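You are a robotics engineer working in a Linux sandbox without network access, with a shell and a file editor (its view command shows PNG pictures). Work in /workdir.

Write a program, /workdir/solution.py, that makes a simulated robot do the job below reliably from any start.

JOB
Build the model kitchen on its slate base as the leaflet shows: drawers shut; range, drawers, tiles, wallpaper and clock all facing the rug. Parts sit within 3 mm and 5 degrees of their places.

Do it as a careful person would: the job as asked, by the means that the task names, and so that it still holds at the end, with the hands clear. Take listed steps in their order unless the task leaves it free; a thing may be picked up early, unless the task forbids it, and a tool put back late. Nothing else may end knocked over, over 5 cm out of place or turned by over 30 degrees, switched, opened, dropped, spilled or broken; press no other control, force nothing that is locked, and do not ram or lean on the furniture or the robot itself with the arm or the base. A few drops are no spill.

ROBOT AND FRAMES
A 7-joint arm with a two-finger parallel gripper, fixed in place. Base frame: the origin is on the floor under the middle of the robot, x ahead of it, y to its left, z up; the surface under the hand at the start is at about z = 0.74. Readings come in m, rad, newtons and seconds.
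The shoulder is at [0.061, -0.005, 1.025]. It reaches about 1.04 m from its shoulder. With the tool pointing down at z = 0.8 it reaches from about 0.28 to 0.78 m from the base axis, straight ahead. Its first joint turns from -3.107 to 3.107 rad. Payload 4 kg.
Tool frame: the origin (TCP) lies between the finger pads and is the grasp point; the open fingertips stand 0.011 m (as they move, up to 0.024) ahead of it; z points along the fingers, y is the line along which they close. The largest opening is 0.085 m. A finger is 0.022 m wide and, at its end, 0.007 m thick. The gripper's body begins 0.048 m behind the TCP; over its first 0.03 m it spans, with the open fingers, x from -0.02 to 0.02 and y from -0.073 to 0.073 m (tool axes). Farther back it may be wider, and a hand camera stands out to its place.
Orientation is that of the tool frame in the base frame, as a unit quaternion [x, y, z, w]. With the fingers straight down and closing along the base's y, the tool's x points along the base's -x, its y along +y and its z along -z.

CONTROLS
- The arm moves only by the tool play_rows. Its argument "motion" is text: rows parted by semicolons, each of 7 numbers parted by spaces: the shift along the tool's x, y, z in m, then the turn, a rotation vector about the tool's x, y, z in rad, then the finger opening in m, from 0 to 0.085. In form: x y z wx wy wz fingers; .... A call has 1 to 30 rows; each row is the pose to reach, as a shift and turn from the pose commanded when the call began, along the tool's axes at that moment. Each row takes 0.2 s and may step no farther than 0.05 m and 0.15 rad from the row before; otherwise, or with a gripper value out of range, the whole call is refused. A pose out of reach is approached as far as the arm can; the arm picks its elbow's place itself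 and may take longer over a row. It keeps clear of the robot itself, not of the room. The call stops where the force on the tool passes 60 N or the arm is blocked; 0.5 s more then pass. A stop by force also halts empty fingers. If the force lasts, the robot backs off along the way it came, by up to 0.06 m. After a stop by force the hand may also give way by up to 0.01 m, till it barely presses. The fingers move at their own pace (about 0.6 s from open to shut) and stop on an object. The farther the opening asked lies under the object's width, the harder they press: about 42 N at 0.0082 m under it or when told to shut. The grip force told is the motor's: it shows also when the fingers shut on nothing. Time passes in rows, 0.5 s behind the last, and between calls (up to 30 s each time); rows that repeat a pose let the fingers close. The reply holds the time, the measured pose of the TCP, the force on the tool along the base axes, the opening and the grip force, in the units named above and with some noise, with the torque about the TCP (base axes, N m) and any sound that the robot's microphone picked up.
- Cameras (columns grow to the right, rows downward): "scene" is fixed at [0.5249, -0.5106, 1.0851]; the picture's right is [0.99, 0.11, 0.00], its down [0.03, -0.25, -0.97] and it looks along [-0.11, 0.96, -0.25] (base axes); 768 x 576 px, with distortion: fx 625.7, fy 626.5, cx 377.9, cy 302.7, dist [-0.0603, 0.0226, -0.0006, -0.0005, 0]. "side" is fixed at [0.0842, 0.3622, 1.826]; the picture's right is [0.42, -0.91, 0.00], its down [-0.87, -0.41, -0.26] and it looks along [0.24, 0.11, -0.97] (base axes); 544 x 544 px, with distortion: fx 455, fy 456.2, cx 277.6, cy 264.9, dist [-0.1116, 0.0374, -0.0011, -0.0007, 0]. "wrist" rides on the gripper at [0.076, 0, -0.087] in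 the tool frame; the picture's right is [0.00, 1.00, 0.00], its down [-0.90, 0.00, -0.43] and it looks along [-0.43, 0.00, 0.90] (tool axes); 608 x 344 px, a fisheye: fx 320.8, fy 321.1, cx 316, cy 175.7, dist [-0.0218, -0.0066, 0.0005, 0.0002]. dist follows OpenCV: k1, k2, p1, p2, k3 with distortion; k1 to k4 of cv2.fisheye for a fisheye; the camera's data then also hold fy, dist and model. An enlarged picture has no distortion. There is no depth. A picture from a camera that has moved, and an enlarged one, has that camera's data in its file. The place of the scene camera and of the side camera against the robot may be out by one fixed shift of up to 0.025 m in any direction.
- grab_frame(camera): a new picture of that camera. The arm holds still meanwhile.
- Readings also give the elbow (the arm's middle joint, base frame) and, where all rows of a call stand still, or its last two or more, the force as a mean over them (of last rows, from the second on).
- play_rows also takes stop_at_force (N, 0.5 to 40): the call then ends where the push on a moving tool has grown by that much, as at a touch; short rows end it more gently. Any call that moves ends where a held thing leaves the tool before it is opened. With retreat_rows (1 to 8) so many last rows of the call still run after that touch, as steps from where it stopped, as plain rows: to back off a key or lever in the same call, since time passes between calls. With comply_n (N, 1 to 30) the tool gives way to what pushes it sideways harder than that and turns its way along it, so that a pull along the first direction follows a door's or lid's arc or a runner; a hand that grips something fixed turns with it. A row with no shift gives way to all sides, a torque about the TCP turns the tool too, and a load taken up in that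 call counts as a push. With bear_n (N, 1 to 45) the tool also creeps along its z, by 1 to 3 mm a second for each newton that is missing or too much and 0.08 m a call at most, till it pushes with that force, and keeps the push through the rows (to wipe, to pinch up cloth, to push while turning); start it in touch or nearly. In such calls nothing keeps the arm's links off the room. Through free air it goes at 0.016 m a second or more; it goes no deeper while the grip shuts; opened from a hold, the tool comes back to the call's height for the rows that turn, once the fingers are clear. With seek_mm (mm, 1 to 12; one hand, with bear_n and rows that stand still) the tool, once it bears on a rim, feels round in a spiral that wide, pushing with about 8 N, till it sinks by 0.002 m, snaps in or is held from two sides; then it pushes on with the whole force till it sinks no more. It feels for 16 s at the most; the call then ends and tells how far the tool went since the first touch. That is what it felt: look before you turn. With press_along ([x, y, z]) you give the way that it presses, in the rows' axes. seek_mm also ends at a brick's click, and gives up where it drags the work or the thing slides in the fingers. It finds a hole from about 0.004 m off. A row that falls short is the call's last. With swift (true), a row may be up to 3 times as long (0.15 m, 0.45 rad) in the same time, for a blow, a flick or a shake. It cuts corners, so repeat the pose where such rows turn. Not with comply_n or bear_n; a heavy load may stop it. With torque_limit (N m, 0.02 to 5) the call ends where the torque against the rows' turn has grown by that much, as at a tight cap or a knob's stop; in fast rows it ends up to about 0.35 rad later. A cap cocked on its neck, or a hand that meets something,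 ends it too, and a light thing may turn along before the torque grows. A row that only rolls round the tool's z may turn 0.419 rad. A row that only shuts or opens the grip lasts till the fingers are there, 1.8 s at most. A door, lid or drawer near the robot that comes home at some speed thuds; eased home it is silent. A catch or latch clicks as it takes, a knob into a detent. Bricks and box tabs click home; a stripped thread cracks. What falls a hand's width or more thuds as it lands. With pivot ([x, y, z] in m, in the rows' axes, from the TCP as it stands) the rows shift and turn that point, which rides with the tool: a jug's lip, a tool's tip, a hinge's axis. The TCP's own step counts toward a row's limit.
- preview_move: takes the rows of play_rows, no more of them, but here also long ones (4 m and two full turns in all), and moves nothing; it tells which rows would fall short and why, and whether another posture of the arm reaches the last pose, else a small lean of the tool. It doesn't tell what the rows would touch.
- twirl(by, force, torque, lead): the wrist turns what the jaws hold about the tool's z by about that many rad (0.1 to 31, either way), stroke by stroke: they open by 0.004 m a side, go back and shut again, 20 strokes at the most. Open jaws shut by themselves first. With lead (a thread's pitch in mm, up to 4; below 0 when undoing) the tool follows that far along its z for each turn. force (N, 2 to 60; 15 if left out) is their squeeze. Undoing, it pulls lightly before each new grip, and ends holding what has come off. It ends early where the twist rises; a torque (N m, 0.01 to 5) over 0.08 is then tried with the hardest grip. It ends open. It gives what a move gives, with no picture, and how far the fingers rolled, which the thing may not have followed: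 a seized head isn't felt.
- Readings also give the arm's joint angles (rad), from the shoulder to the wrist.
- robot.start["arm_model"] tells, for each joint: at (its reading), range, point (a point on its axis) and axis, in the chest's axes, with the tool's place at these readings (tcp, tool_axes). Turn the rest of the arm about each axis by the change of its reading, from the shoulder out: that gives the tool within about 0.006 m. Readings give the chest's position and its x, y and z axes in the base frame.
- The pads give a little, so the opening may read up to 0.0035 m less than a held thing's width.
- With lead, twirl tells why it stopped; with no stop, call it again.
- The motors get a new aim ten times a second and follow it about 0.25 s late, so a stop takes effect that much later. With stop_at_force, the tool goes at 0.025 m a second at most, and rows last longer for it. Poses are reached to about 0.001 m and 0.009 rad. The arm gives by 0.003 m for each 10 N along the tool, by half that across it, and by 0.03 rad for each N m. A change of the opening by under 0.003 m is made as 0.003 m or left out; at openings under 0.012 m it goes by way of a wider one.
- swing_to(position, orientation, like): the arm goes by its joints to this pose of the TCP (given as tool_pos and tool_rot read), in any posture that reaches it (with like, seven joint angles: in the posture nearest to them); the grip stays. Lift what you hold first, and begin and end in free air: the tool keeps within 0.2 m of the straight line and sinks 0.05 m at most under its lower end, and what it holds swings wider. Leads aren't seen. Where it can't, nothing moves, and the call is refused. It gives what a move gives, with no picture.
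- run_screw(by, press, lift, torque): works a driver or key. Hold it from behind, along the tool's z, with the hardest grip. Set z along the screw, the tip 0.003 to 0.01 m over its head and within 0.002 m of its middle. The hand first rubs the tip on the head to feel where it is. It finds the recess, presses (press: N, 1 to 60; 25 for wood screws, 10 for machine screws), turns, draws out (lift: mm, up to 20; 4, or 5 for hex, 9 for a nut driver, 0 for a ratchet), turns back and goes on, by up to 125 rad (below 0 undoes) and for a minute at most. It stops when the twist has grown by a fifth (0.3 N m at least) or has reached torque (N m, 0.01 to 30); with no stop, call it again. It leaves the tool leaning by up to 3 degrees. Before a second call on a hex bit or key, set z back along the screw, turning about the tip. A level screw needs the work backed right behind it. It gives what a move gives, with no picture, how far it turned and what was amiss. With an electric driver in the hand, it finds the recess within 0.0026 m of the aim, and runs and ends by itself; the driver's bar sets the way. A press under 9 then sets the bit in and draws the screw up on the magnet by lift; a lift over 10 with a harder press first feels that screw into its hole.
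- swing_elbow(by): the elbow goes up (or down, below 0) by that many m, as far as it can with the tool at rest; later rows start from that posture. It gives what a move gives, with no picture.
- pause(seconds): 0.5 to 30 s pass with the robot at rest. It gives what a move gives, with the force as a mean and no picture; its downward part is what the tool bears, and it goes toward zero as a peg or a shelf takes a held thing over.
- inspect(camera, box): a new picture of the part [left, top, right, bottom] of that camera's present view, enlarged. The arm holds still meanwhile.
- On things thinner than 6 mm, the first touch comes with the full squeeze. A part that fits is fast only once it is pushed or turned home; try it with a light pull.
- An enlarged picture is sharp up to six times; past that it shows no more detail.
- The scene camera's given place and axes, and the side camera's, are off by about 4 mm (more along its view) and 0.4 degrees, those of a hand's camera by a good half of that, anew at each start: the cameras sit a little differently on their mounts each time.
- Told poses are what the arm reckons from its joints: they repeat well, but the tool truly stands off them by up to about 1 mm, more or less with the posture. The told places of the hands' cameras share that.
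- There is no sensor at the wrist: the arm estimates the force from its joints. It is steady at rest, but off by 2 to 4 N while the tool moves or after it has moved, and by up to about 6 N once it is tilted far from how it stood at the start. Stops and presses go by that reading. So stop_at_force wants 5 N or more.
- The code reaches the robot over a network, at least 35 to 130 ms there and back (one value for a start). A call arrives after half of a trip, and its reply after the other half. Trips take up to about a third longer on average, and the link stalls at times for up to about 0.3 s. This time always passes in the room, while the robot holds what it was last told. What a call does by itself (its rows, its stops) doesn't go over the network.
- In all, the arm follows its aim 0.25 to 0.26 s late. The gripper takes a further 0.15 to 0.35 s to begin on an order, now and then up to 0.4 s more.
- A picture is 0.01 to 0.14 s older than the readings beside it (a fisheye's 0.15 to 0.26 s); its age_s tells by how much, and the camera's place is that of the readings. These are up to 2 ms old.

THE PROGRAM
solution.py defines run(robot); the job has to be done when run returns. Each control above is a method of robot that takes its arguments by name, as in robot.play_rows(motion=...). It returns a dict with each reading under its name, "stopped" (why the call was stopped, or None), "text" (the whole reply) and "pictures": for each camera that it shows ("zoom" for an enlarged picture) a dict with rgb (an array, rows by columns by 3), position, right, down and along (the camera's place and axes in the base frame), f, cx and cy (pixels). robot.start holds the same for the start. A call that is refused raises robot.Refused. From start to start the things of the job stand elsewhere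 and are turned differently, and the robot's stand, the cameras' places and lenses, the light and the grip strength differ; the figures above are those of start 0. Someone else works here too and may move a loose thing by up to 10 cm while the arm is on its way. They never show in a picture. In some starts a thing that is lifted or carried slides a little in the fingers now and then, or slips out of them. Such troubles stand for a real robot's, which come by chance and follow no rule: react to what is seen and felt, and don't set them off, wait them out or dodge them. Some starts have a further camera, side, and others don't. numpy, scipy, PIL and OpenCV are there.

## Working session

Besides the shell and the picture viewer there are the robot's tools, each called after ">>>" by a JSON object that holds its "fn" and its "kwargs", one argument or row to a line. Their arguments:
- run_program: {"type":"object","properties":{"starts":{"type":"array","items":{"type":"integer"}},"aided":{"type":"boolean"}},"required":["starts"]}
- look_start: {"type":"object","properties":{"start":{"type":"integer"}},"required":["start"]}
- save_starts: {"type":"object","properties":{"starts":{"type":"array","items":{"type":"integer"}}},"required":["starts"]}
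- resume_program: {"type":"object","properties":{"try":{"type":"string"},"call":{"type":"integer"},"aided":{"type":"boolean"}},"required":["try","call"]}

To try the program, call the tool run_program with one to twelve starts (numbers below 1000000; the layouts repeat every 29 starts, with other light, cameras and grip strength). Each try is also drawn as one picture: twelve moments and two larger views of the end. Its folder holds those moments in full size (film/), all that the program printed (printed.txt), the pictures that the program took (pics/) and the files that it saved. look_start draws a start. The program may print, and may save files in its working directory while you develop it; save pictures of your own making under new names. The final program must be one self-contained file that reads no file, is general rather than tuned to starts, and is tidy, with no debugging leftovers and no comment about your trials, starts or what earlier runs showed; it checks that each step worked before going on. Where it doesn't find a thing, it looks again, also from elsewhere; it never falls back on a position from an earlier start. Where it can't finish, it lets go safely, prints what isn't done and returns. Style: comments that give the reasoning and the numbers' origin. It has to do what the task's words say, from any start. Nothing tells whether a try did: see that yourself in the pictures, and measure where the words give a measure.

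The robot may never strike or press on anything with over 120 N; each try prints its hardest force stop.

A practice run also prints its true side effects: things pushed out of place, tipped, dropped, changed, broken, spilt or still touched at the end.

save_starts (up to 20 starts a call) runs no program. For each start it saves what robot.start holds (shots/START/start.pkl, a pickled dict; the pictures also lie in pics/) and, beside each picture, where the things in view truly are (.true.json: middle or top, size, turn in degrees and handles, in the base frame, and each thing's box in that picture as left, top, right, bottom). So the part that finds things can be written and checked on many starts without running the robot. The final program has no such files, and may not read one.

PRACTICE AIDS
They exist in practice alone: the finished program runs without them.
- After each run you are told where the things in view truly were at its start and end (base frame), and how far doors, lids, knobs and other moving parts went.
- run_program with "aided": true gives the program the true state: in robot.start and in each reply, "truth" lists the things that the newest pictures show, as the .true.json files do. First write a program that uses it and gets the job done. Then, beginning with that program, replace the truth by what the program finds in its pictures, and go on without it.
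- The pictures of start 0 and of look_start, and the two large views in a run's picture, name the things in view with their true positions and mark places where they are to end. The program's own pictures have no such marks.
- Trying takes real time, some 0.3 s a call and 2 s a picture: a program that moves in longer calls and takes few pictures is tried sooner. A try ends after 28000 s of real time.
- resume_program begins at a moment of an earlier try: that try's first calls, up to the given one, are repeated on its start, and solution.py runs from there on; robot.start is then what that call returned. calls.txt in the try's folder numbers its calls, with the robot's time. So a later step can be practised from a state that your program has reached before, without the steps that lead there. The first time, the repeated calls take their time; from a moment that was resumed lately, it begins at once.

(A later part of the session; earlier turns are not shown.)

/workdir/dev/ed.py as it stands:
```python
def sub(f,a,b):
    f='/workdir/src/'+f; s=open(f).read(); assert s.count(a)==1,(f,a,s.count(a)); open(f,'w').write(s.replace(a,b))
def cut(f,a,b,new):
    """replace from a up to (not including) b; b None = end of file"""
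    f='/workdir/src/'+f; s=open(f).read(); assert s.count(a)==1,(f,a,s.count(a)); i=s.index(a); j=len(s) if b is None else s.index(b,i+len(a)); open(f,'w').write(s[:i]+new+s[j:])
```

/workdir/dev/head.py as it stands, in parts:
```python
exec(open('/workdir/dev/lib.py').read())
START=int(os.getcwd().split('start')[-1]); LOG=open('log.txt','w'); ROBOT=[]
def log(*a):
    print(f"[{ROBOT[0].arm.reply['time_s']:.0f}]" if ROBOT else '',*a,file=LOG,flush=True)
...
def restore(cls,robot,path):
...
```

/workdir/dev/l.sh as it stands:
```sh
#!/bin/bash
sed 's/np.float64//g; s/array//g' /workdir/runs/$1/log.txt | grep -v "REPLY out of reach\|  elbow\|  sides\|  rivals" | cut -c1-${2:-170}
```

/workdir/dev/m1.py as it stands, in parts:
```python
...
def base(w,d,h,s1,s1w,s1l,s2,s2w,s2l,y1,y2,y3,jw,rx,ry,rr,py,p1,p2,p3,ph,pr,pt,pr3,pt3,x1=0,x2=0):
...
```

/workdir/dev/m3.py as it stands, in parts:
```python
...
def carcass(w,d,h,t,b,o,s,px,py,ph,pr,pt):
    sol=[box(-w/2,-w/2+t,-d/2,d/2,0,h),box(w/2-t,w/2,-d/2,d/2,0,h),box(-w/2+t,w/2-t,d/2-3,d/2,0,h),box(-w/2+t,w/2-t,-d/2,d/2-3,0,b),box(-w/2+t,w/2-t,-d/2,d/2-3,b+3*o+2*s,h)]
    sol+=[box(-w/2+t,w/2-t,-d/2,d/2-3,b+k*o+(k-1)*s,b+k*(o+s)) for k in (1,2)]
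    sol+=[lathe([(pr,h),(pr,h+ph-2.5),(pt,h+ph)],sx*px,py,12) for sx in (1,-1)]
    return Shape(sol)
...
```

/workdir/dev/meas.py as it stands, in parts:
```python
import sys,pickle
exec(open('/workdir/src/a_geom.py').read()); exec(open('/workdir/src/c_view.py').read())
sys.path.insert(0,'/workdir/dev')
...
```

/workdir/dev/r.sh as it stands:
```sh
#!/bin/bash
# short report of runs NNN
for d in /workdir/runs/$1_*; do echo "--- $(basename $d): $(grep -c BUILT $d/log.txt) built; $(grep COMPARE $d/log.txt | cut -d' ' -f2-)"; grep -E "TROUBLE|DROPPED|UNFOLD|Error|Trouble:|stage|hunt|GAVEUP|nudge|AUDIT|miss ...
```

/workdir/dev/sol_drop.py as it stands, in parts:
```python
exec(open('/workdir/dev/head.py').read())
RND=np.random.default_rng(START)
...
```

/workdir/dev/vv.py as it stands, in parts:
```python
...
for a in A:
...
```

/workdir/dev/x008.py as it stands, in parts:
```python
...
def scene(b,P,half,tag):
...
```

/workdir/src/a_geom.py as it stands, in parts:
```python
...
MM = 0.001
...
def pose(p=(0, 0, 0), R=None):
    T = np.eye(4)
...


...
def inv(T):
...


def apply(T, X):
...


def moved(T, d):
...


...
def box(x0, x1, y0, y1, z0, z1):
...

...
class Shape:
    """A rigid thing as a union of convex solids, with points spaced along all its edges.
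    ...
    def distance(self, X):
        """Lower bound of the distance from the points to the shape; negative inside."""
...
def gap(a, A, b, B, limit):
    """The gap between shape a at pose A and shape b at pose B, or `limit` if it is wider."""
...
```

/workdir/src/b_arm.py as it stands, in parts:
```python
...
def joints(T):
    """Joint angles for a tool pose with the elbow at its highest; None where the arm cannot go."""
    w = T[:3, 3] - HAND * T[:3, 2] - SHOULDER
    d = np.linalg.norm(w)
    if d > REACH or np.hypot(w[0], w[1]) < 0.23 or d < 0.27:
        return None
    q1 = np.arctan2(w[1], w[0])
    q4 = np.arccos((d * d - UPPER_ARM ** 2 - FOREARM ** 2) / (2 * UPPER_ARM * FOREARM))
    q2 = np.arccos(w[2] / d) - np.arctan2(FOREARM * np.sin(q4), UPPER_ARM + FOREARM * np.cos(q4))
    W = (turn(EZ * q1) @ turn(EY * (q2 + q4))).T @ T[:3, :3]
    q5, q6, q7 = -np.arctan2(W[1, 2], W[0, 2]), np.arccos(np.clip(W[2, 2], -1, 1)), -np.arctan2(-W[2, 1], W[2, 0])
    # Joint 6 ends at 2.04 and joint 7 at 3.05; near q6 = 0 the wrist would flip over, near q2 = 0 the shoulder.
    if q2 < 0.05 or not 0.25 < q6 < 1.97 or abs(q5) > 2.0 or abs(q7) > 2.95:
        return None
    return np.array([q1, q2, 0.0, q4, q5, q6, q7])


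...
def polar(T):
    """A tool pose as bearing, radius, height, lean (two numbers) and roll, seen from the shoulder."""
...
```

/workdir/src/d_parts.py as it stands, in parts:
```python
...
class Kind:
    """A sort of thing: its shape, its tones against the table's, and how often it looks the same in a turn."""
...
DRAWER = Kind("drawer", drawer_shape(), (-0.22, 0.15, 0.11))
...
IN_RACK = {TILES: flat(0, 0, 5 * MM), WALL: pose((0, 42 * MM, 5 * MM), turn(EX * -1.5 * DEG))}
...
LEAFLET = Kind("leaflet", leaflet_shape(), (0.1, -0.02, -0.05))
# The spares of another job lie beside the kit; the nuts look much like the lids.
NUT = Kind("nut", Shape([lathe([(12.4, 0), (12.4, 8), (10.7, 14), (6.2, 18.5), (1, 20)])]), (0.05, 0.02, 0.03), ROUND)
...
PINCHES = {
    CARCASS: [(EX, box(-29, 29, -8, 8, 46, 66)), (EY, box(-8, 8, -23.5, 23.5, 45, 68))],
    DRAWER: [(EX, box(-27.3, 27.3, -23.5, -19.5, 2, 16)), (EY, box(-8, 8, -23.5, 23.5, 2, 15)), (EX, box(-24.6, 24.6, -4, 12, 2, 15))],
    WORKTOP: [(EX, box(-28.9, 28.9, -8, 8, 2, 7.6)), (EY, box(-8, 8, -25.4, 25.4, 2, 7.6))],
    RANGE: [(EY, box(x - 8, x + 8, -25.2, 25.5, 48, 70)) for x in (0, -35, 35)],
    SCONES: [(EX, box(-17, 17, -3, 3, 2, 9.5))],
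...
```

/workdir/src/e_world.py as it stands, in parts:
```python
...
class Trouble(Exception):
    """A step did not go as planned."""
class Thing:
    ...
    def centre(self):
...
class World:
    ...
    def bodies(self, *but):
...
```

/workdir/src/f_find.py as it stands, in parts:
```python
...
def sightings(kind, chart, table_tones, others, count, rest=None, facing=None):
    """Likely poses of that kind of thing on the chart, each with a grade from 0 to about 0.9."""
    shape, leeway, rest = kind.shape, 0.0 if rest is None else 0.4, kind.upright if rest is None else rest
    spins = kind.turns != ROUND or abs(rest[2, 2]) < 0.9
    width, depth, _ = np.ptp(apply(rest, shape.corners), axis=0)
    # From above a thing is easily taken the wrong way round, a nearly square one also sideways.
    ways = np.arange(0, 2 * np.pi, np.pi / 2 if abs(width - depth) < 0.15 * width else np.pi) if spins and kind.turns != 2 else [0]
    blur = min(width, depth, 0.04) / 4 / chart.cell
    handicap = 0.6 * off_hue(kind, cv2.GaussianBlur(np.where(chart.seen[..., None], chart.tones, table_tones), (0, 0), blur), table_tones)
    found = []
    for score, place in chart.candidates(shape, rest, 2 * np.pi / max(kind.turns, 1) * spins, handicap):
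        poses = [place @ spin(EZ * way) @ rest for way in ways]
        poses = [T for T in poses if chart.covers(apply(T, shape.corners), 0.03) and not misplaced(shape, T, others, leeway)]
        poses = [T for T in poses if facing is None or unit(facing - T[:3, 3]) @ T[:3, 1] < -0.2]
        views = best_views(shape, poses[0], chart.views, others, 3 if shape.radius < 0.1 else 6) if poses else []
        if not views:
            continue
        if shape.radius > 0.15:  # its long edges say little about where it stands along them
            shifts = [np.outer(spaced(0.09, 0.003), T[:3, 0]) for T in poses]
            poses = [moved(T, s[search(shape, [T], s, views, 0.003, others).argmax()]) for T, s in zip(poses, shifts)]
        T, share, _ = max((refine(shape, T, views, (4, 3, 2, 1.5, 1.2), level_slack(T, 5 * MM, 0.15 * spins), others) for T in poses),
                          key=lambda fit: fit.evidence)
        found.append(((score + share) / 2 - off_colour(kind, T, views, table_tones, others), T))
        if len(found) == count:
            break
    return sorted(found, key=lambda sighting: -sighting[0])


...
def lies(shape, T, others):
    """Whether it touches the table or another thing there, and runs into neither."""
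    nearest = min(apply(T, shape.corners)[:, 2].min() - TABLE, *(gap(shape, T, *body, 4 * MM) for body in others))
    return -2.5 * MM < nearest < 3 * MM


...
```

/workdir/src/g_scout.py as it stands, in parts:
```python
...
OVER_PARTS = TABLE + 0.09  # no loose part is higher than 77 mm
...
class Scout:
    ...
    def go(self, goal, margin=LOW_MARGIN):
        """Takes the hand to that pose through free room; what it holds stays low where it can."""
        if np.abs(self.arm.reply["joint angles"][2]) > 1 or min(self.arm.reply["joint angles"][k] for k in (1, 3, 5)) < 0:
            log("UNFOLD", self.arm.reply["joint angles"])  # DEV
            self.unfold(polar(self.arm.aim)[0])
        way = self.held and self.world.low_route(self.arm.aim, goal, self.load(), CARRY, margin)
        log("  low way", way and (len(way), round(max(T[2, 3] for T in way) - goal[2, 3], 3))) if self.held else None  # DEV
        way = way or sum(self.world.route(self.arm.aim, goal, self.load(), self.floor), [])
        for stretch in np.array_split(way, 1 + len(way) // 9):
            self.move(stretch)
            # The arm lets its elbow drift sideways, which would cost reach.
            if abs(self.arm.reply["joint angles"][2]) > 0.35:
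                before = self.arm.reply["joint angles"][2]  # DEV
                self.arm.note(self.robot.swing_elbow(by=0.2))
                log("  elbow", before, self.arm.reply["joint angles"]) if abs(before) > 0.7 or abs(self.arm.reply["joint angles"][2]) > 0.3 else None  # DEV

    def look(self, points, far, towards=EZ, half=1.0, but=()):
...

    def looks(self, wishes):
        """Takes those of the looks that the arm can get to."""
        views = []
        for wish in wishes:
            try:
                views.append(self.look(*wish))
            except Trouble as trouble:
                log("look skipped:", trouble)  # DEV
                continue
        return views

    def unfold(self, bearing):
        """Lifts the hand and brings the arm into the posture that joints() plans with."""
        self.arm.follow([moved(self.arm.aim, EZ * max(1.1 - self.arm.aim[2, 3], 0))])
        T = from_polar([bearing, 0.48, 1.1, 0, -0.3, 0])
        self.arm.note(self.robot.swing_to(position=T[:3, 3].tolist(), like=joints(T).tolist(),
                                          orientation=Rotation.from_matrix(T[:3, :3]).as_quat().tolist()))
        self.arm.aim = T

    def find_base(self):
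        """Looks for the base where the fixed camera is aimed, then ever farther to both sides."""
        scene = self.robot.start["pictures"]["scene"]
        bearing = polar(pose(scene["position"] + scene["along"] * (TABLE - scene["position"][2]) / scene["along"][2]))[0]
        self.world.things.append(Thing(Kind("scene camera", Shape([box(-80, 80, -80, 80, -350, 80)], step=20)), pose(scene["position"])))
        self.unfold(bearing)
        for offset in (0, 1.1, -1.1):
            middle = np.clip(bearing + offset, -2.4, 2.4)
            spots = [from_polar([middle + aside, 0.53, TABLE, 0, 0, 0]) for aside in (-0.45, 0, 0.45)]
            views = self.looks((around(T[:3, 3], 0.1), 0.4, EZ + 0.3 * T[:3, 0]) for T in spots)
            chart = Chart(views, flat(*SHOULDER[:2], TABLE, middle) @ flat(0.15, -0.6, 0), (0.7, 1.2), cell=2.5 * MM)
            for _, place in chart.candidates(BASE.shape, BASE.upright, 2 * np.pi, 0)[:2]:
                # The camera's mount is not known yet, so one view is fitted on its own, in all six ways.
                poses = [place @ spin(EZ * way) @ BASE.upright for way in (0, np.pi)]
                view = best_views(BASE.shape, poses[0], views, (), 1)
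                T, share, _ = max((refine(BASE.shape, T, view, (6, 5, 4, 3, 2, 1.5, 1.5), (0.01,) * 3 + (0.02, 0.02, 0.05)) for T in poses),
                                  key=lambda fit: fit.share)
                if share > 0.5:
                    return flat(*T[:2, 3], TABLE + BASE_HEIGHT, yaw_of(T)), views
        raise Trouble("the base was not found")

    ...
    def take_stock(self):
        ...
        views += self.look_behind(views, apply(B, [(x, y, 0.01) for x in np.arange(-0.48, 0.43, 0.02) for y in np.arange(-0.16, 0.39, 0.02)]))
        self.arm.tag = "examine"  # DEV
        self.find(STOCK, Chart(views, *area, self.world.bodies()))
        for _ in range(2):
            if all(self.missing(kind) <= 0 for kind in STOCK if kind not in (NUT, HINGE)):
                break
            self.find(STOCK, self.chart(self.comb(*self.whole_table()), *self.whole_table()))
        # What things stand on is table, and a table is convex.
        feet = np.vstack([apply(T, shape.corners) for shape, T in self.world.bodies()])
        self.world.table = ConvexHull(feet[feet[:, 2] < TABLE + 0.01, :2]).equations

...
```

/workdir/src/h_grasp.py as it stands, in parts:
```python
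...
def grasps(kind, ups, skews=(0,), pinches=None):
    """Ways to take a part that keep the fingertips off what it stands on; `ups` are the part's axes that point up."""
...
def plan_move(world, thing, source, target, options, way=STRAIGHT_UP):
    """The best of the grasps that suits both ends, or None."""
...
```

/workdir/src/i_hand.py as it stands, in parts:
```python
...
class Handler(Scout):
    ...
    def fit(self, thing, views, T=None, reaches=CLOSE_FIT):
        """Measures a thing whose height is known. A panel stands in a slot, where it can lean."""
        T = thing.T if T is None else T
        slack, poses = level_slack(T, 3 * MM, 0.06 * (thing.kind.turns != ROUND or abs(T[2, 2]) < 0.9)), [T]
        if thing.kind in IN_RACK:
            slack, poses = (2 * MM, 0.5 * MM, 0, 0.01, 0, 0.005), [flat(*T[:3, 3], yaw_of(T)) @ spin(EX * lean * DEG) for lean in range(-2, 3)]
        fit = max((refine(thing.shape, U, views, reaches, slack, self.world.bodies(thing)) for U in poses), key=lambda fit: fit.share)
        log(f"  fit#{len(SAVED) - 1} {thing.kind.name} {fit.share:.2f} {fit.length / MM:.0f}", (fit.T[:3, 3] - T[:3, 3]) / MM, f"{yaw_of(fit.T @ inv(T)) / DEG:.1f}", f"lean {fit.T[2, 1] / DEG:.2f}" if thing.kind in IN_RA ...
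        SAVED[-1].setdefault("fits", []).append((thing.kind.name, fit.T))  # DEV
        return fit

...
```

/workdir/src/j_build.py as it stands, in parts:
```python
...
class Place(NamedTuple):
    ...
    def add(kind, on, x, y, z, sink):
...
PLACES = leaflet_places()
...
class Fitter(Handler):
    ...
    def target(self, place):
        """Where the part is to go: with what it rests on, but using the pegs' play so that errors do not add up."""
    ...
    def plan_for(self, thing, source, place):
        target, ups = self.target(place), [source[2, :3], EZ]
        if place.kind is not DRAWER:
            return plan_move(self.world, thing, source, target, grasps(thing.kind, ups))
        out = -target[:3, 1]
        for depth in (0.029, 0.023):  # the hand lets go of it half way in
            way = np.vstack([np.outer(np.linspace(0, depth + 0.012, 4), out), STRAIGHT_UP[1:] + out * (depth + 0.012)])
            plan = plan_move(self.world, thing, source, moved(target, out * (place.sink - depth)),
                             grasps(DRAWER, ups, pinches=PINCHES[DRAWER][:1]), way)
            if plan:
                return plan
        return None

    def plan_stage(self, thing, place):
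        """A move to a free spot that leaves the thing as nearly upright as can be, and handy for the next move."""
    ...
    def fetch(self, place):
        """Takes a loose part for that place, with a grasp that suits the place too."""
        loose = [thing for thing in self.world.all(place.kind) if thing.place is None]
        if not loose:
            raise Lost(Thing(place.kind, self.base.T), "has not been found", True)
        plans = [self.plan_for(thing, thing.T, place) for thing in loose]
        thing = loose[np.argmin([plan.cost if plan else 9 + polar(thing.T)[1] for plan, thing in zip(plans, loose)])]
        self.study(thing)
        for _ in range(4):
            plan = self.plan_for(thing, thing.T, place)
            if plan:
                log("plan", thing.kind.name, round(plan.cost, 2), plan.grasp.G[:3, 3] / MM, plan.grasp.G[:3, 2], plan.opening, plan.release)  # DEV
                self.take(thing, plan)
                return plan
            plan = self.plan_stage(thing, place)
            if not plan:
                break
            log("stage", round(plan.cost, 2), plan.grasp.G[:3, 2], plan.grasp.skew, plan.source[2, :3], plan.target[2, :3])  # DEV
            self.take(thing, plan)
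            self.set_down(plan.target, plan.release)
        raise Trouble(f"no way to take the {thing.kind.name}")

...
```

>>> {"fn": "run_program", "kwargs": {
  "starts": [0,8,10,11]
}}

```text
start 0: the program ran to its end; ended at 1771 s after 980 calls; force stops 0; side effects: none; picture: runs/040_start0/film.png
truly, at the start (base frame, m): model range middle [0.253, 0.615, 0.778], turned -35.0 degrees; model hotplate lid middle [0.015, 0.649, 0.746], turned 38.0 degrees; model hotplate lid middle [0.074, 0.616, 0.746], turned 36.0 degrees; model scone board middle [0.518, 0.253, 0.749], turned -68.0 degrees; model unit carcass middle [0.241, 0.397, 0.776], turned -46.0 degrees; model worktop middle [0.138, 0.57, 0.744], turned -47.0 degrees; model drawer middle [0.59, 0.284, 0.749], turned 74.0 degrees; model drawer middle [0.618, 0.111, 0.749], turned 102.0 degrees; model drawer middle [0.42, 0.243, 0.749], turned 126.0 degrees; model unit carcass middle [0.111, 0.703, 0.776], turned -15.0 degrees; model worktop middle [0.187, 0.502, 0.744], turned -49.0 degrees; model drawer middle [0.349, 0.29, 0.749], turned 132.0 degrees; model drawer middle [0.674, 0.328, 0.749], turned 104.0 degrees; model drawer middle [0.602, 0.428, 0.749], turned 71.0 degrees; model tile panel middle [0.332, 0.76, 0.81], turned -26.0 degrees; model wallpaper wall middle [0.351, 0.8, 0.843], turned -26.0 degrees
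truly, at the end (base frame, m): model range middle [0.253, 0.615, 0.778], turned -35.0 degrees; model hotplate lid middle [0.015, 0.649, 0.746], turned 38.0 degrees; model hotplate lid middle [0.074, 0.616, 0.746], turned 36.0 degrees; model scone board middle [0.518, 0.253, 0.749], turned -68.0 degrees; model unit carcass middle [0.339, 0.518, 0.798], turned -45.0 degrees; model worktop middle [0.138, 0.57, 0.744], turned -47.0 degrees; model drawer middle [0.336, 0.515, 0.78], turned -45.0 degrees; model drawer middle [0.096, 0.164, 0.054], turned 152.0 degrees; model drawer middle [0.42, 0.243, 0.749], turned 126.0 degrees; model unit carcass middle [0.476, 0.381, 0.798], turned -45.0 degrees; model worktop middle [0.187, 0.502, 0.744], turned -49.0 degrees; model drawer middle [0.349, 0.29, 0.749], turned 132.0 degrees; model drawer middle [0.566, 0.099, 0.749], turned 101.0 degrees; model drawer middle [0.336, 0.515, 0.799], turned -45.0 degrees; model tile panel middle [0.332, 0.76, 0.81], turned -26.0 degrees; model wallpaper wall middle [0.351, 0.8, 0.843], turned -26.0 degrees

start 8: the program ran to its end; ended at 1486 s after 866 calls; force stops 0; side effects: none; picture: runs/040_start8/film.png
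truly, at the start (base frame, m): model range middle [0.232, 0.656, 0.778], turned -39.0 degrees; model hotplate lid middle [0.062, 0.662, 0.746], turned -33.0 degrees; model hotplate lid middle [-0.015, 0.7, 0.746], turned -89.0 degrees; model scone board middle [0.272, 0.305, 0.749], turned -126.0 degrees; model unit carcass middle [0.102, 0.718, 0.776], turned 34.0 degrees; model worktop middle [0.0, 0.569, 0.744], turned 87.0 degrees; model drawer middle [0.427, 0.13, 0.749], turned 144.0 degrees; model drawer middle [0.463, 0.277, 0.749], turned -42.0 degrees; model drawer middle [0.53, 0.424, 0.749], turned 90.0 degrees; model unit carcass middle [0.117, 0.602, 0.776], turned -21.0 degrees; model worktop middle [0.092, 0.519, 0.744], turned 136.0 degrees; model drawer middle [0.21, 0.358, 0.749], turned 12.0 degrees; model drawer middle [0.365, 0.207, 0.749], turned 4.0 degrees; model drawer middle [0.574, 0.266, 0.749], turned 110.0 degrees; model tile panel middle [0.283, 0.739, 0.81], turned -33.0 degrees; model wallpaper wall middle [0.307, 0.776, 0.843], turned -33.0 degrees
truly, at the end (base frame, m): model range middle [0.232, 0.656, 0.778], turned -39.0 degrees; model hotplate lid middle [0.062, 0.662, 0.746], turned -33.0 degrees; model hotplate lid middle [-0.015, 0.7, 0.746], turned -89.0 degrees; model scone board middle [0.272, 0.305, 0.749], turned -126.0 degrees; model unit carcass middle [0.405, 0.381, 0.798], turned -45.0 degrees; model worktop middle [0.0, 0.569, 0.744], turned 87.0 degrees; model drawer middle [0.427, 0.13, 0.749], turned 144.0 degrees; model drawer middle [0.265, 0.516, 0.78], turned -45.0 degrees; model drawer middle [0.215, 0.465, 0.771], turned -44.0 degrees; model unit carcass middle [0.268, 0.518, 0.798], turned -45.0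 degrees; model worktop middle [0.092, 0.519, 0.744], turned 136.0 degrees; model drawer middle [0.265, 0.515, 0.799], turned -45.0 degrees; model drawer middle [0.365, 0.207, 0.749], turned 4.0 degrees; model drawer middle [0.51, 0.312, 0.749], turned 125.0 degrees; model tile panel middle [0.283, 0.739, 0.81], turned -33.0 degrees; model wallpaper wall middle [0.307, 0.776, 0.843], turned -33.0 degrees

start 10: the program ran to its end; ended at 979 s after 485 calls; force stops 0; side effects: km unit1 is still touched; picture: runs/040_start10/film.png
truly, at the start (base frame, m): model range middle [0.488, 0.26, 0.778], turned -86.0 degrees; model hotplate lid middle [0.422, 0.304, 0.746], turned -65.0 degrees; model hotplate lid middle [0.591, 0.45, 0.746], turned 95.0 degrees; model scone board middle [0.448, -0.165, 0.749], turned -71.0 degrees; model unit carcass middle [0.366, 0.449, 0.776], turned 8.0 degrees; model worktop middle [0.451, 0.42, 0.744], turned 74.0 degrees; model drawer middle [0.374, -0.145, 0.749], turned 178.0 degrees; model drawer middle [0.476, -0.272, 0.749], turned -73.0 degrees; model drawer middle [0.347, 0.095, 0.749], turned -180.0 degrees; model unit carcass middle [0.778, 0.202, 0.776], turned 100.0 degrees; model worktop middle [0.349, 0.277, 0.744], turned 76.0 degrees; model drawer middle [0.362, -0.236, 0.749], turned -73.0 degrees; model drawer middle [0.4, -0.367, 0.749], turned 41.0 degrees; model drawer middle [0.634, -0.284, 0.749], turned -113.0 degrees; model tile panel middle [0.583, 0.293, 0.81], turned -96.0 degrees; model wallpaper wall middle [0.627, 0.288, 0.843], turned -96.0 degrees
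truly, at the end (base frame, m): model range middle [0.495, 0.281, 0.778], turned -88.0 degrees; model hotplate lid middle [0.422, 0.304, 0.746], turned -65.0 degrees; model hotplate lid middle [0.591, 0.45, 0.746], turned 95.0 degrees; model scone board middle [0.448, -0.165, 0.749], turned -71.0 degrees; model unit carcass middle [0.519, 0.118, 0.802], turned -127.0 degrees; model worktop middle [0.451, 0.42, 0.744], turned 74.0 degrees; model drawer middle [0.374, -0.145, 0.749], turned 178.0 degrees; model drawer middle [0.476, -0.272, 0.749], turned -73.0 degrees; model drawer middle [0.347, 0.095, 0.749], turned -180.0 degrees; model unit carcass middle [0.567, -0.23, 0.822], turned 115.0 degrees; model worktop middle [0.349, 0.277, 0.744], turned 76.0 degrees; model drawer middle [0.362, -0.236, 0.749], turned -73.0 degrees; model drawer middle [0.4, -0.367, 0.749], turned 41.0 degrees; model drawer middle [0.634, -0.284, 0.749], turned -113.0 degrees; model tile panel middle [0.583, 0.293, 0.81], turned -96.0 degrees; model wallpaper wall middle [0.627, 0.288, 0.843], turned -96.0 degrees

start 11: the program ran to its end; ended at 276 s after 172 calls; force stops 0; side effects: none; picture: runs/040_start11/film.png
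truly, at the start (base frame, m): model range middle [0.029, 0.604, 0.778], turned -31.0 degrees; model hotplate lid middle [0.35, 0.575, 0.746], turned 143.0 degrees; model hotplate lid middle [0.167, 0.672, 0.746], turned 16.0 degrees; model scone board middle [0.691, 0.321, 0.749], turned -15.0 degrees; model unit carcass middle [0.203, 0.595, 0.776], turned -61.0 degrees; model worktop middle [0.145, 0.5, 0.744], turned -45.0 degrees; model drawer middle [0.474, 0.193, 0.749], turned -134.0 degrees; model drawer middle [0.572, 0.138, 0.749], turned -169.0 degrees; model drawer middle [0.636, 0.269, 0.749], turned -34.0 degrees; model unit carcass middle [0.271, 0.506, 0.776], turned -54.0 degrees; model worktop middle [0.316, 0.329, 0.744], turned -148.0 degrees; model drawer middle [0.39, 0.233, 0.749], turned 59.0 degrees; model drawer middle [0.608, 0.027, 0.749], turned 45.0 degrees; model drawer middle [0.551, 0.248, 0.749], turned -143.0 degrees; model tile panel middle [0.343, 0.726, 0.81], turned -55.0 degrees; model wallpaper wall middle [0.379, 0.751, 0.843], turned -55.0 degrees
truly, at the end (base frame, m): model range middle [0.029, 0.604, 0.778], turned -31.0 degrees; model hotplate lid middle [0.35, 0.575, 0.746], turned 143.0 degrees; model hotplate lid middle [0.167, 0.672, 0.746], turned 16.0 degrees; model scone board middle [0.691, 0.321, 0.749], turned -15.0 degrees; model unit carcass middle [0.203, 0.595, 0.776], turned -61.0 degrees; model worktop middle [0.145, 0.5, 0.744], turned -45.0 degrees; model drawer middle [0.474, 0.193, 0.749], turned -134.0 degrees; model drawer middle [0.572, 0.138, 0.749], turned -169.0 degrees; model drawer middle [0.636, 0.269, 0.749], turned -34.0 degrees; model unit carcass middle [0.271, 0.506, 0.776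], turned -54.0 degrees; model worktop middle [0.316, 0.329, 0.744], turned -148.0 degrees; model drawer middle [0.39, 0.233, 0.749], turned 59.0 degrees; model drawer middle [0.608, 0.027, 0.749], turned 45.0 degrees; model drawer middle [0.551, 0.248, 0.749], turned -143.0 degrees; model tile panel middle [0.343, 0.726, 0.81], turned -55.0 degrees; model wallpaper wall middle [0.379, 0.751, 0.843], turned -55.0 degrees
```

```bash
cd /workdir; dev/r.sh 040; for s in 0 8 10 11; do echo "-- $s"; tail -6 runs/040_start$s/log.txt | cut -c1-200; done
```

```text
--- 040_start0: 4 built; COMPARE []
[277] DROPPED carcass at [-90.2 6.83 68.5 ]
[328] hunt#9 carcass 0.60 -> 0.86 [-80. -15. 39.] up [-0. 0. 0.]
[575] DROPPED drawer at [ 57.73 -199.69 14.]
[607] hunt#67 drawer 0.47 -> 0.49 [ 71. -136.8 -8.] up [-0. -0.2 0.]
[659] hunt#70 drawer 0.36 -> 0.30 [ 62. -100. 7.] up [ 0. -0. -0.]
[697] hunt#73 drawer 0.34 -> 0.28 [ 71. -100. 2.] up [-0. -0. -0.]
[755] hunt#80 drawer 0.57 -> 0.28 [95. 14. 62.] up [ 0. -0. -0.]
[794] hunt#83 drawer 0.54 -> 0.37 [-140. -199.5 6.] up [-0. -0. -0.]
[822] hunt#86 drawer 0.51 -> 0.33 [93. -9. 94.3 ] up [ 0. -0. -0.]
[1010] hunt#111 drawer 0.61 -> 0.30 [-511. -194.1 7.] up [ 0. 0. -0.]
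[1041] hunt#114 drawer 0.56 -> 0.19 [-468. -190. 9.] up [-0. -0. 0.]
[1071] hunt#117 drawer 0.54 -> 0.42 [33. 90.8 24.] up [-0. -0. -0.]
[1221] TROUBLE the carcass is not in its place
[1305] hunt#153 carcass 0.35 -> 0.10 [-87. 107. 29.] up [-0. -0. -0.]
[1336] hunt#156 carcass 0.35 -> 0.42 [-109. 12. 68.] up [0. 0. 0.]
[1371] hunt#159 carcass 0.34 -> 0.17 [-62. 65. 39.] up [-0. -0. -0.]
[1443] hunt#166 carcass 0.51 -> 0.35 [ 60. 23. 100.] up [ 0. 0. -1. ]
[1479] hunt#169 carcass 0.47 -> 0.26 [-74. 113. 35.] up [-0. -0. -0.]
[1516] hunt#172 carcass 0.47 -> 0.36 [-91. 16. 70.] up [ 0. 0. -0.]
[1704] hunt#197 carcass 0.61 -> 0.40 [89. 20. 91.] up [ 0. 0. -0.]
[1740] hunt#200 carcass 0.51 -> 0.40 [-103. 20. 80.] up [-0. -0. -0.]
[1771] hunt#203 carcass 0.48 -> 0.40 [93. 15. 82.] up [0. 0. 0. ]
AttributeError: 'NoneType' object has no attribute 'T'
--- 040_start10: 0 built; COMPARE []
[331] DROPPED carcass at [-96.69 16.04 68.2 ]
[383] hunt#9 carcass 0.84 -> 0.31 [-93. 20. 27.] up [-0. 1. 0.]
[383] UNFOLD [-0.503, 0.361, -0.499, 2.398, 1.381, -0.194, -0.138]
[430] hunt#12 carcass 0.28 -> 0.00 [-191. 95. 31.] up [ 0. -0. -0.]
[528] hunt#19 carcass 0.57 -> 0.23 [ 42. 118. 26.] up [-0. -0. -0.9 ]
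[564] hunt#22 carcass 0.51 -> 0.14 [ 13. 131. 34.] up [ 0. -0. -1. ]
[599] hunt#25 carcass 0.50 -> 0.21 [ 7. 124. 41.] up [-0. -0. -0.]
[816] hunt#49 carcass 0.45 -> 0.04 [449. 236. 3.] up [-0. 1. -0.]
[858] hunt#52 carcass 0.40 -> 0.19 [-95. 32. 25.] up [-0. -1. 0.]
[890] hunt#55 carcass 0.38 -> 0.06 [-279.6 14. 74.3 ] up [ 0. 1. -0.]
[958] TROUBLE the arm stopped (short of its aim)
[963] TROUBLE the arm stopped (short of its aim)
[974] TROUBLE the carcass does not show in the fingers
[979] TROUBLE the carcass does not show in the fingers
[979] GAVEUP 0 too many tries
<run_path>.Trouble: too many tries
--- 040_start11: 0 built; COMPARE []
IndexError: list index out of range
--- 040_start8: 4 built; COMPARE []
[496] TROUBLE the drawer caught on the carcass
[656] DROPPED drawer at [-96.45 -43.97 78.]
[685] UNFOLD [0.529, 0.36, -0.454, 2.347, 1.55, -0.192, -1.278]
[724] hunt#83 drawer 0.81 -> 0.69 [-97. -59. 8.6 ] up [0. 0. 1.]
[889] TROUBLE the carcass is not in its place
[971] hunt#119 carcass 0.37 -> 0.36 [-85.6 19. 89.] up [0. 0. 0.9 ]
[1005] hunt#122 carcass 0.33 -> 0.21 [-35. 28. 42.] up [ 0. 0. -0.]
[1039] hunt#125 carcass 0.32 -> 0.18 [-73. 99. 27.] up [ 0. 0.5 -0.]
[1127] hunt#132 carcass 0.57 -> 0.33 [85. 11. 99.] up [ 0. -0. -0.]
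[1160] hunt#135 carcass 0.54 -> 0.33 [105. 17. 88.] up [ 0. -0. -0.]
[1200] hunt#138 carcass 0.51 -> 0.19 [36.1 7. 83.] up [-0. 0. -0.]
[1402] hunt#163 carcass 0.51 -> 0.39 [-96. 29. 56.] up [ 0. 0. -0.]
[1402] UNFOLD [0.38, 0.504, -0.738, 2.159, -0.093, -0.014, 0.805]
[1446] hunt#166 carcass 0.47 -> 0.14 [469. 275. 19.] up [-0. -0. -0.]
[1486] hunt#169 carcass 0.47 -> 0.27 [ 240. -172. 28.] up [-0. 0. -0.]
AttributeError: 'NoneType' object has no attribute 'T'
-- 0
                  ~~~~~~~~~~~^^^^^^^
  File "/workdir/src/j_build.py", line 53, in target
    actual = self.part_at(place.on).T @ inv(PLACES[place.on].T) @ place.T
             ^^^^^^^^^^^^^^^^^^^^^^^^
AttributeError: 'NoneType' object has no attribute 'T'

-- 8
                  ~~~~~~~~~~~^^^^^^^
  File "/workdir/src/j_build.py", line 53, in target
    actual = self.part_at(place.on).T @ inv(PLACES[place.on].T) @ place.T
             ^^^^^^^^^^^^^^^^^^^^^^^^
AttributeError: 'NoneType' object has no attribute 'T'

-- 10
    try: b.complete(n); checkpoint(b,str(n))
         ~~~~~~~~~~^^^
  File "/workdir/src/l_job.py", line 58, in complete
    raise Trouble("too many tries")
<run_path>.Trouble: too many tries

-- 11
               ~~~~~~~~^^^^^^^^^^^^^^^^^^^^^^^^^^^^^^^^^^^^^
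  File "/workdir/src/i_hand.py", line 64, in fit
    SAVED[-1].setdefault("fits", []).append((thing.kind.name, fit.T))  # DEV
    ~~~~~^^^^
IndexError: list index out of range
```

```bash
cd /workdir; sed -i 's#; s/\\.\[0-9\]\[0-9\]\\(\[\] \]\\)/.\\1/3g##' dev/r.sh; dev/l.sh 040_start11 | sed -n '/CHECKPOINT/,$p' | head -5; dev/l.sh 040_start0 | grep -B12 "not in its place" | cut -c1-110; dev/l.sh 040_start8 | grep -B7 "not in its place\|caught on" | cut -c1-110;  dev/l.sh 040_start10 | sed -n '/^\[890/,/^\[975/p' | cut -c1-200 | head -30
```

```text
[269] CHECKPOINT stock 166
[269] === 0 carcass
[273]   short None [0.1  0.25] [-1.3 -0.6 -0.3]
[274] STOP [2.011, 0.693, 0.501, 1.881, 0.654, 0.384, -1.642] [ 1.74  0.63  0.    2.36  1.96  0.78 -2.93] [ 1.28  0.46  0.85 -0.48 -0.7  -0.58] ((0.10052691921502746), (0
[274] look skipped: the arm stopped (short of its aim)
[1178] plan drawer 0.64 [  0.   -24.67  23.23] [ 0.   -0.13 -0.99] 0.0746 0.0666
[1191]   fit#140 drawer 0.87 424 [-0.2  -0.24  0.  ] -0.1 
[1191]   fit#140 drawer 0.87 424 [-0.2  -0.24  0.  ] -0.1 
[1193]   fit#141 drawer 0.84 413 [-0.13  0.03  0.  ] 0.0 
[1193]   fit#141 drawer 0.85 837 [-0.04  0.01  0.  ] 0.0 
[1196]   fit#142 drawer 0.92 299 [0.26 0.23 0.  ] -0.0 
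[1196]   fit#142 drawer 0.85 1136 [0.05 0.06 0.  ] -0.0 
[1198]   gripped 54.9 54.6 34.5 [-0.59 -1.17  0.34]
[1198]   fit#143 drawer 0.89 276 [-0.17 -0.74  0.  ] 0.5 
[1199]   low way (61, (0.0))
[1220]   held#144 0.88
[1221]   fit#145 carcass 0.00 0 [0. 0. 0.] -0.0 
[1221] TROUBLE the carcass is not in its place
[488]   fit#47 carcass 0.79 339 [-0.21 -0.05  0.  ] 0.0 
[490]   held#48 0.94
[492]   fit#49 carcass 0.81 501 [-0.12 -0.01  0.  ] 0.0 
[494]   fit#50 carcass 0.86 179 [ 0.03 -0.17  0.  ] 0.0 
[494]   inside 0.003 [ 0.31 -0.31  0.53] [-0.36  0.34 -1.27]
[496]   fit#51 carcass 0.88 239 [0.98 0.87 0.  ] 0.1 
[496]   inside 0.009 [-0.31  0.99 -0.08] [-1.12  0.27  0.63]
[496] TROUBLE the drawer caught on the carcass
--
[865]   fit#108 drawer 0.88 354 [-0.25  0.07  0.  ] -0.0 
[865]   fit#108 drawer 0.81 1189 [-0.08  0.03  0.  ] -0.0 
[868]   gripped 54.7 54.6 20.2 [-1.17  0.94  1.7 ]
[868]   fit#109 drawer 0.83 317 [-1.03  0.75  0.  ] -0.3 
[869]   low way (51, (0.0))
[887]   held#110 0.83
[889]   fit#111 carcass 0.00 0 [0. 0. 0.] 0.0 
[889] TROUBLE the carcass is not in its place
[890] hunt#55 carcass 0.38 -> 0.06 [-279.6    14.11   74.3 ] up [ 0.03  1.   -0.05]
[890] === 0 carcass
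[928]   fit#59 carcass 0.77 889 [-0.14 -0.55 -0.  ] 0.0 
[928]   fit#59 carcass 0.58 1024 [-0.16 -0.56 -0.  ] 0.0 
[928] plan carcass 0.53 [ 0.    1.22 60.55] [ 0.   -0.26 -0.97] 0.078 0.07
[936]   fit#60 carcass 0.92 656 [0.12 0.2  0.  ] -0.0 
[936]   fit#60 carcass 0.92 656 [0.12 0.2  0.  ] -0.0 
[939]   fit#61 carcass 0.92 658 [-0.12 -0.02 -0.  ] 0.0 
[939]   fit#61 carcass 0.90 1314 [-0.07 -0.01  0.  ] 0.0 
[942]   fit#62 carcass 0.94 665 [ 0.16 -0.01 -0.  ] -0.0 
[942]   fit#62 carcass 0.91 1978 [ 0.07  0.   -0.  ] -0.0 
[945]   gripped 58.1 58.0 32.2 [-0.63 -0.7  -1.58]
[945]   fit#63 carcass 0.94 619 [ 0.2  -0.43  0.  ] 0.0 
[946]   low way (45, (0.159))
[957]   short None [0.02 0.02] [ 8.2 -0.1 30.4]
[958] STOP [-0.028, 0.794, -0.293, 1.311, 0.063, 1.262, 2.501] [ 0.13  0.79  0.    1.36 -0.14  1.23  2.66] [0.21 0.49 0.85 0.15 0.21 2.51] ((0.020860612246629173), (0.018
[958] TROUBLE the arm stopped (short of its aim)
[959]   low way (38, (0.046))
[962]   short None [0.02 0.02] [-1.   0.1 -2.6]
[963] STOP [-0.15, 0.798, -0.188, 1.506, -0.068, 1.025, 2.314] [-0.04  0.76  0.    1.48 -0.21  1.08  2.43] [0.08 0.49 0.83 0.21 0.14 2.19] ((0.021155929252841578), (0.018
[963] TROUBLE the arm stopped (short of its aim)
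[964]   low way (32, (0.018))
[974]   held#64 0.18
[974] TROUBLE the carcass does not show in the fingers
[976]   low way (4, (0.0))
[979]   held#65 0.18
[979] TROUBLE the carcass does not show in the fingers
[979] GAVEUP 0 too many tries
[979] Traceback (most recent call last):
  File "solution.py", line 24, in run
```

```bash
cd /workdir; python dev/vv.py f 040_10:9 040_10:10 040_10:11 040_0:144 040_0:145 040_8:111
```

```text
(no output)
```

View /workdir/view/a.png

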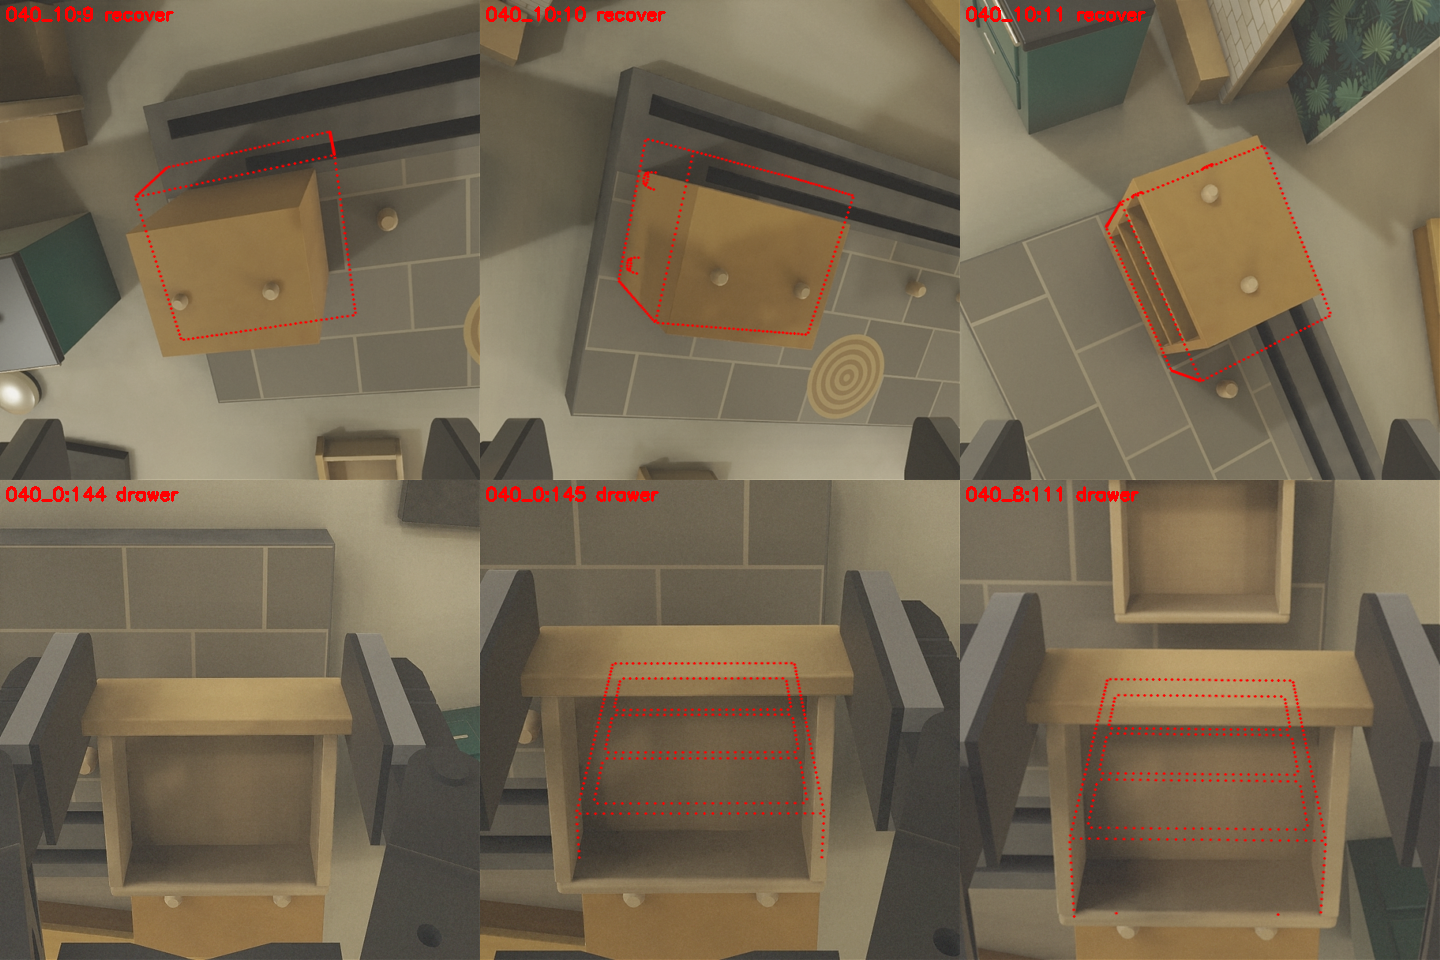

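```bash
cd /workdir; python - <<'E'
exec(open('/workdir/dev/ed.py').read())
sub('a_geom.py','''    # Joint 6 ends at 2.04 and joint 7 at 3.05; near q6 = 0 the wrist would flip over, near q2 = 0 the shoulder.
    if q2 < 0.05 or not 0.25 < q6 < 1.97 or abs(q5) > 2.0 or abs(q7) > 2.95:''','''    # Joint 6 ends at 2.04 and joint 7 at 3.05. A wrist that is hardly bent downwards would flip over, as would the shoulder near q2 = 0.
    if q2 < 0.05 or q6 * np.cos(q5) < 0.3 or q6 > 1.97 or abs(q7) > 2.95:''')
sub('f_find.py','''    """Whether it touches the table or another thing there, and runs into neither."""
    nearest = min(apply(T, shape.corners)[:, 2].min() - TABLE, *(gap(shape, T, *body, 4 * MM) for body in others))
    return -2.5 * MM < nearest < 3 * MM''','''    """Whether it touches the table or another thing there, and runs into neither; pegs may be in its holes."""
    height, gaps = apply(T, shape.corners)[:, 2].min() - TABLE, [gap(shape, T, *body, 4 * MM) for body in others]
    sunk = [other.distance(apply(inv(U) @ T, shape.p)).min() for (other, U), g in zip(others, gaps) if g < 0]
    return min(height, *gaps) < 3 * MM and min([height, *sunk]) > -2.5 * MM''')
sub('g_scout.py','''        feet = np.vstack([apply(T, shape.corners) for shape, T in self.world.bodies()])''','''        feet = np.vstack([apply(T, shape.corners) for shape, T in self.world.bodies(*self.world.all(STAND))])''')
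sub('g_scout.py','''self.world.things.append(Thing(Kind("scene camera", Shape([box(-80, 80, -80, 80, -350, 80)], step=20)), pose(scene["position"])))''','''self.world.add(STAND, pose(scene["position"]))''')
sub('d_parts.py','''# The spares of''','''STAND = Kind("scene camera", Shape([box(-80, 80, -80, 80, -350, 80)], step=20))
# The spares of''')
cut('g_scout.py','    def looks(self','    def unfold(','''    def looks(self, wishes):
        """Takes those of the looks that the arm can get to."""
        views = []
        for wish in wishes:
            for _ in range(2):  # an arm that has fallen short is in another posture the second time
                try:
                    views.append(self.look(*wish))
                    break
                except Trouble as trouble:
                    log("look skipped:", trouble)  # DEV
                    self.awry = True
        return views

''')
sub('g_scout.py','''        if np.abs(self.arm.reply["joint angles"][2]) > 1 or min(self.arm.reply["joint angles"][k] for k in (1, 3, 5)) < 0:
            log("UNFOLD", self.arm.reply["joint angles"])  # DEV
''','''        angles = np.array(self.arm.reply["joint angles"])
        if not self.held and (self.arm.stop or abs(angles[2]) > 1 or abs(angles[4]) > 1.7 or angles[[1, 3, 5]].min() < 0):
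            log("UNFOLD", self.arm.reply["joint angles"], self.arm.stop)  # DEV
''')
sub('g_scout.py',"                    self.awry = True\n","                    continue\n")
sub('g_scout.py',"        self.arm.aim = T\n","        self.arm.aim, self.arm.stop = T, None\n")
sub('i_hand.py','''        T = thing.T if T is None else T
        slack''','''        if not views:
            raise Trouble(f"no place to look at the {thing.kind.name} from")
        T = thing.T if T is None else T
        slack''')
sub('j_build.py','''            plan = plan_move(self.world, thing, source, moved(target, out * (place.sink - depth)),
                             grasps(DRAWER, ups, pinches=PINCHES[DRAWER][:1]), way)''','''            plan = plan_move(self.world, thing, source, moved(target, out * (place.sink - depth)), options, way)''')
sub('j_build.py','''        out = -target[:3, 1]
        for depth''','''        # It is held by its front, with the camera over its back: from the other side it would hide the carcass.
        out, options = -target[:3, 1], [grasp for grasp in grasps(DRAWER, ups, pinches=PINCHES[DRAWER][:1]) if grasp.G[1, 0] > 0]
        for depth''')
sub('j_build.py','''        plans = [self.plan_for(thing, thing.T, place) for thing in loose]
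''','''        loose = [thing for thing in loose if gap(*thing.body, *self.base.body, 0.1) < 0.003 or thing.centre[2] > OVER_PARTS] or loose  # in the way
        plans = [self.plan_for(thing, thing.T, place) for thing in loose]
''')
E
cat > dev/offline.py <<'E'
exec(open('/workdir/dev/head.py').read().replace("START=int(os.getcwd().split('start')[-1]); LOG=open('log.txt','w')","START=0; LOG=sys.stdout"))
class Fake:
    Refused=Exception; start=None
def load(path):
    b=restore(Builder,Fake(),path); ROBOT.clear()
    feet=np.vstack([apply(T,s.corners) for s,T in b.world.bodies(*b.world.all(STAND))]); b.world.table=ConvexHull(feet[feet[:,2]<TABLE+0.01,:2]).equations
    return b
def fill(b,n):
    "pretend place n is built"
    p=PLACES[n]; t=next(t for t in b.world.all(p.kind) if t.place is None); t.T=b.base.T@p.T; t.place=n
E
cat > dev/t1.py <<'E'
exec(open('/workdir/dev/offline.py').read())
for f in sorted(glob.glob('runs/040_*/cp_stock.pkl')+glob.glob('runs/038_*/cp_stock.pkl')+glob.glob('runs/02[01]_*/cp_stock.pkl')+glob.glob('runs/022_start4/cp_stock.pkl')):
    b=load(f[5:]); out=[]; t0=time.time()
    for n,p in enumerate(PLACES):
        if p.kind in IN_RACK: fill(b,n); continue
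        loose=[t for t in b.world.all(p.kind) if t.place is None]; plans=[b.plan_for(t,t.T,p) for t in loose]
        k=np.argmin([q.cost if q else 9+polar(t.T)[1] for q,t in zip(plans,loose)]); t=loose[k]
        if not plans[k]:
            q=b.plan_stage(t,p); out.append(f"{n}{p.kind.name[:4]}:"+('stage' if q else 'NONE'))
        t.T=b.base.T@p.T; t.place=n
    print(f[5:-13],out,round(time.time()-t0))
E
python dev/t1.py
```

```text
Traceback (most recent call last):
  File "<stdin>", line 2, in <module>
  File "<string>", line 2, in sub
AssertionError: ('/workdir/src/a_geom.py', '    # Joint 6 ends at 2.04 and joint 7 at 3.05; near q6 = 0 the wrist would flip over, near q2 = 0 the shoulder.\n    if q2 < 0.05 or not 0.25 < q6 < 1.97 or abs(q5) > 2.0 or abs(q7) > 2.95:', 0)
Traceback (most recent call last):
  File "/workdir/dev/t1.py", line 3, in <module>
    b=load(f[5:]); out=[]; t0=time.time()
  File "<string>", line 6, in load
NameError: name 'STAND' is not defined. Did you mean: 'HAND'?
```

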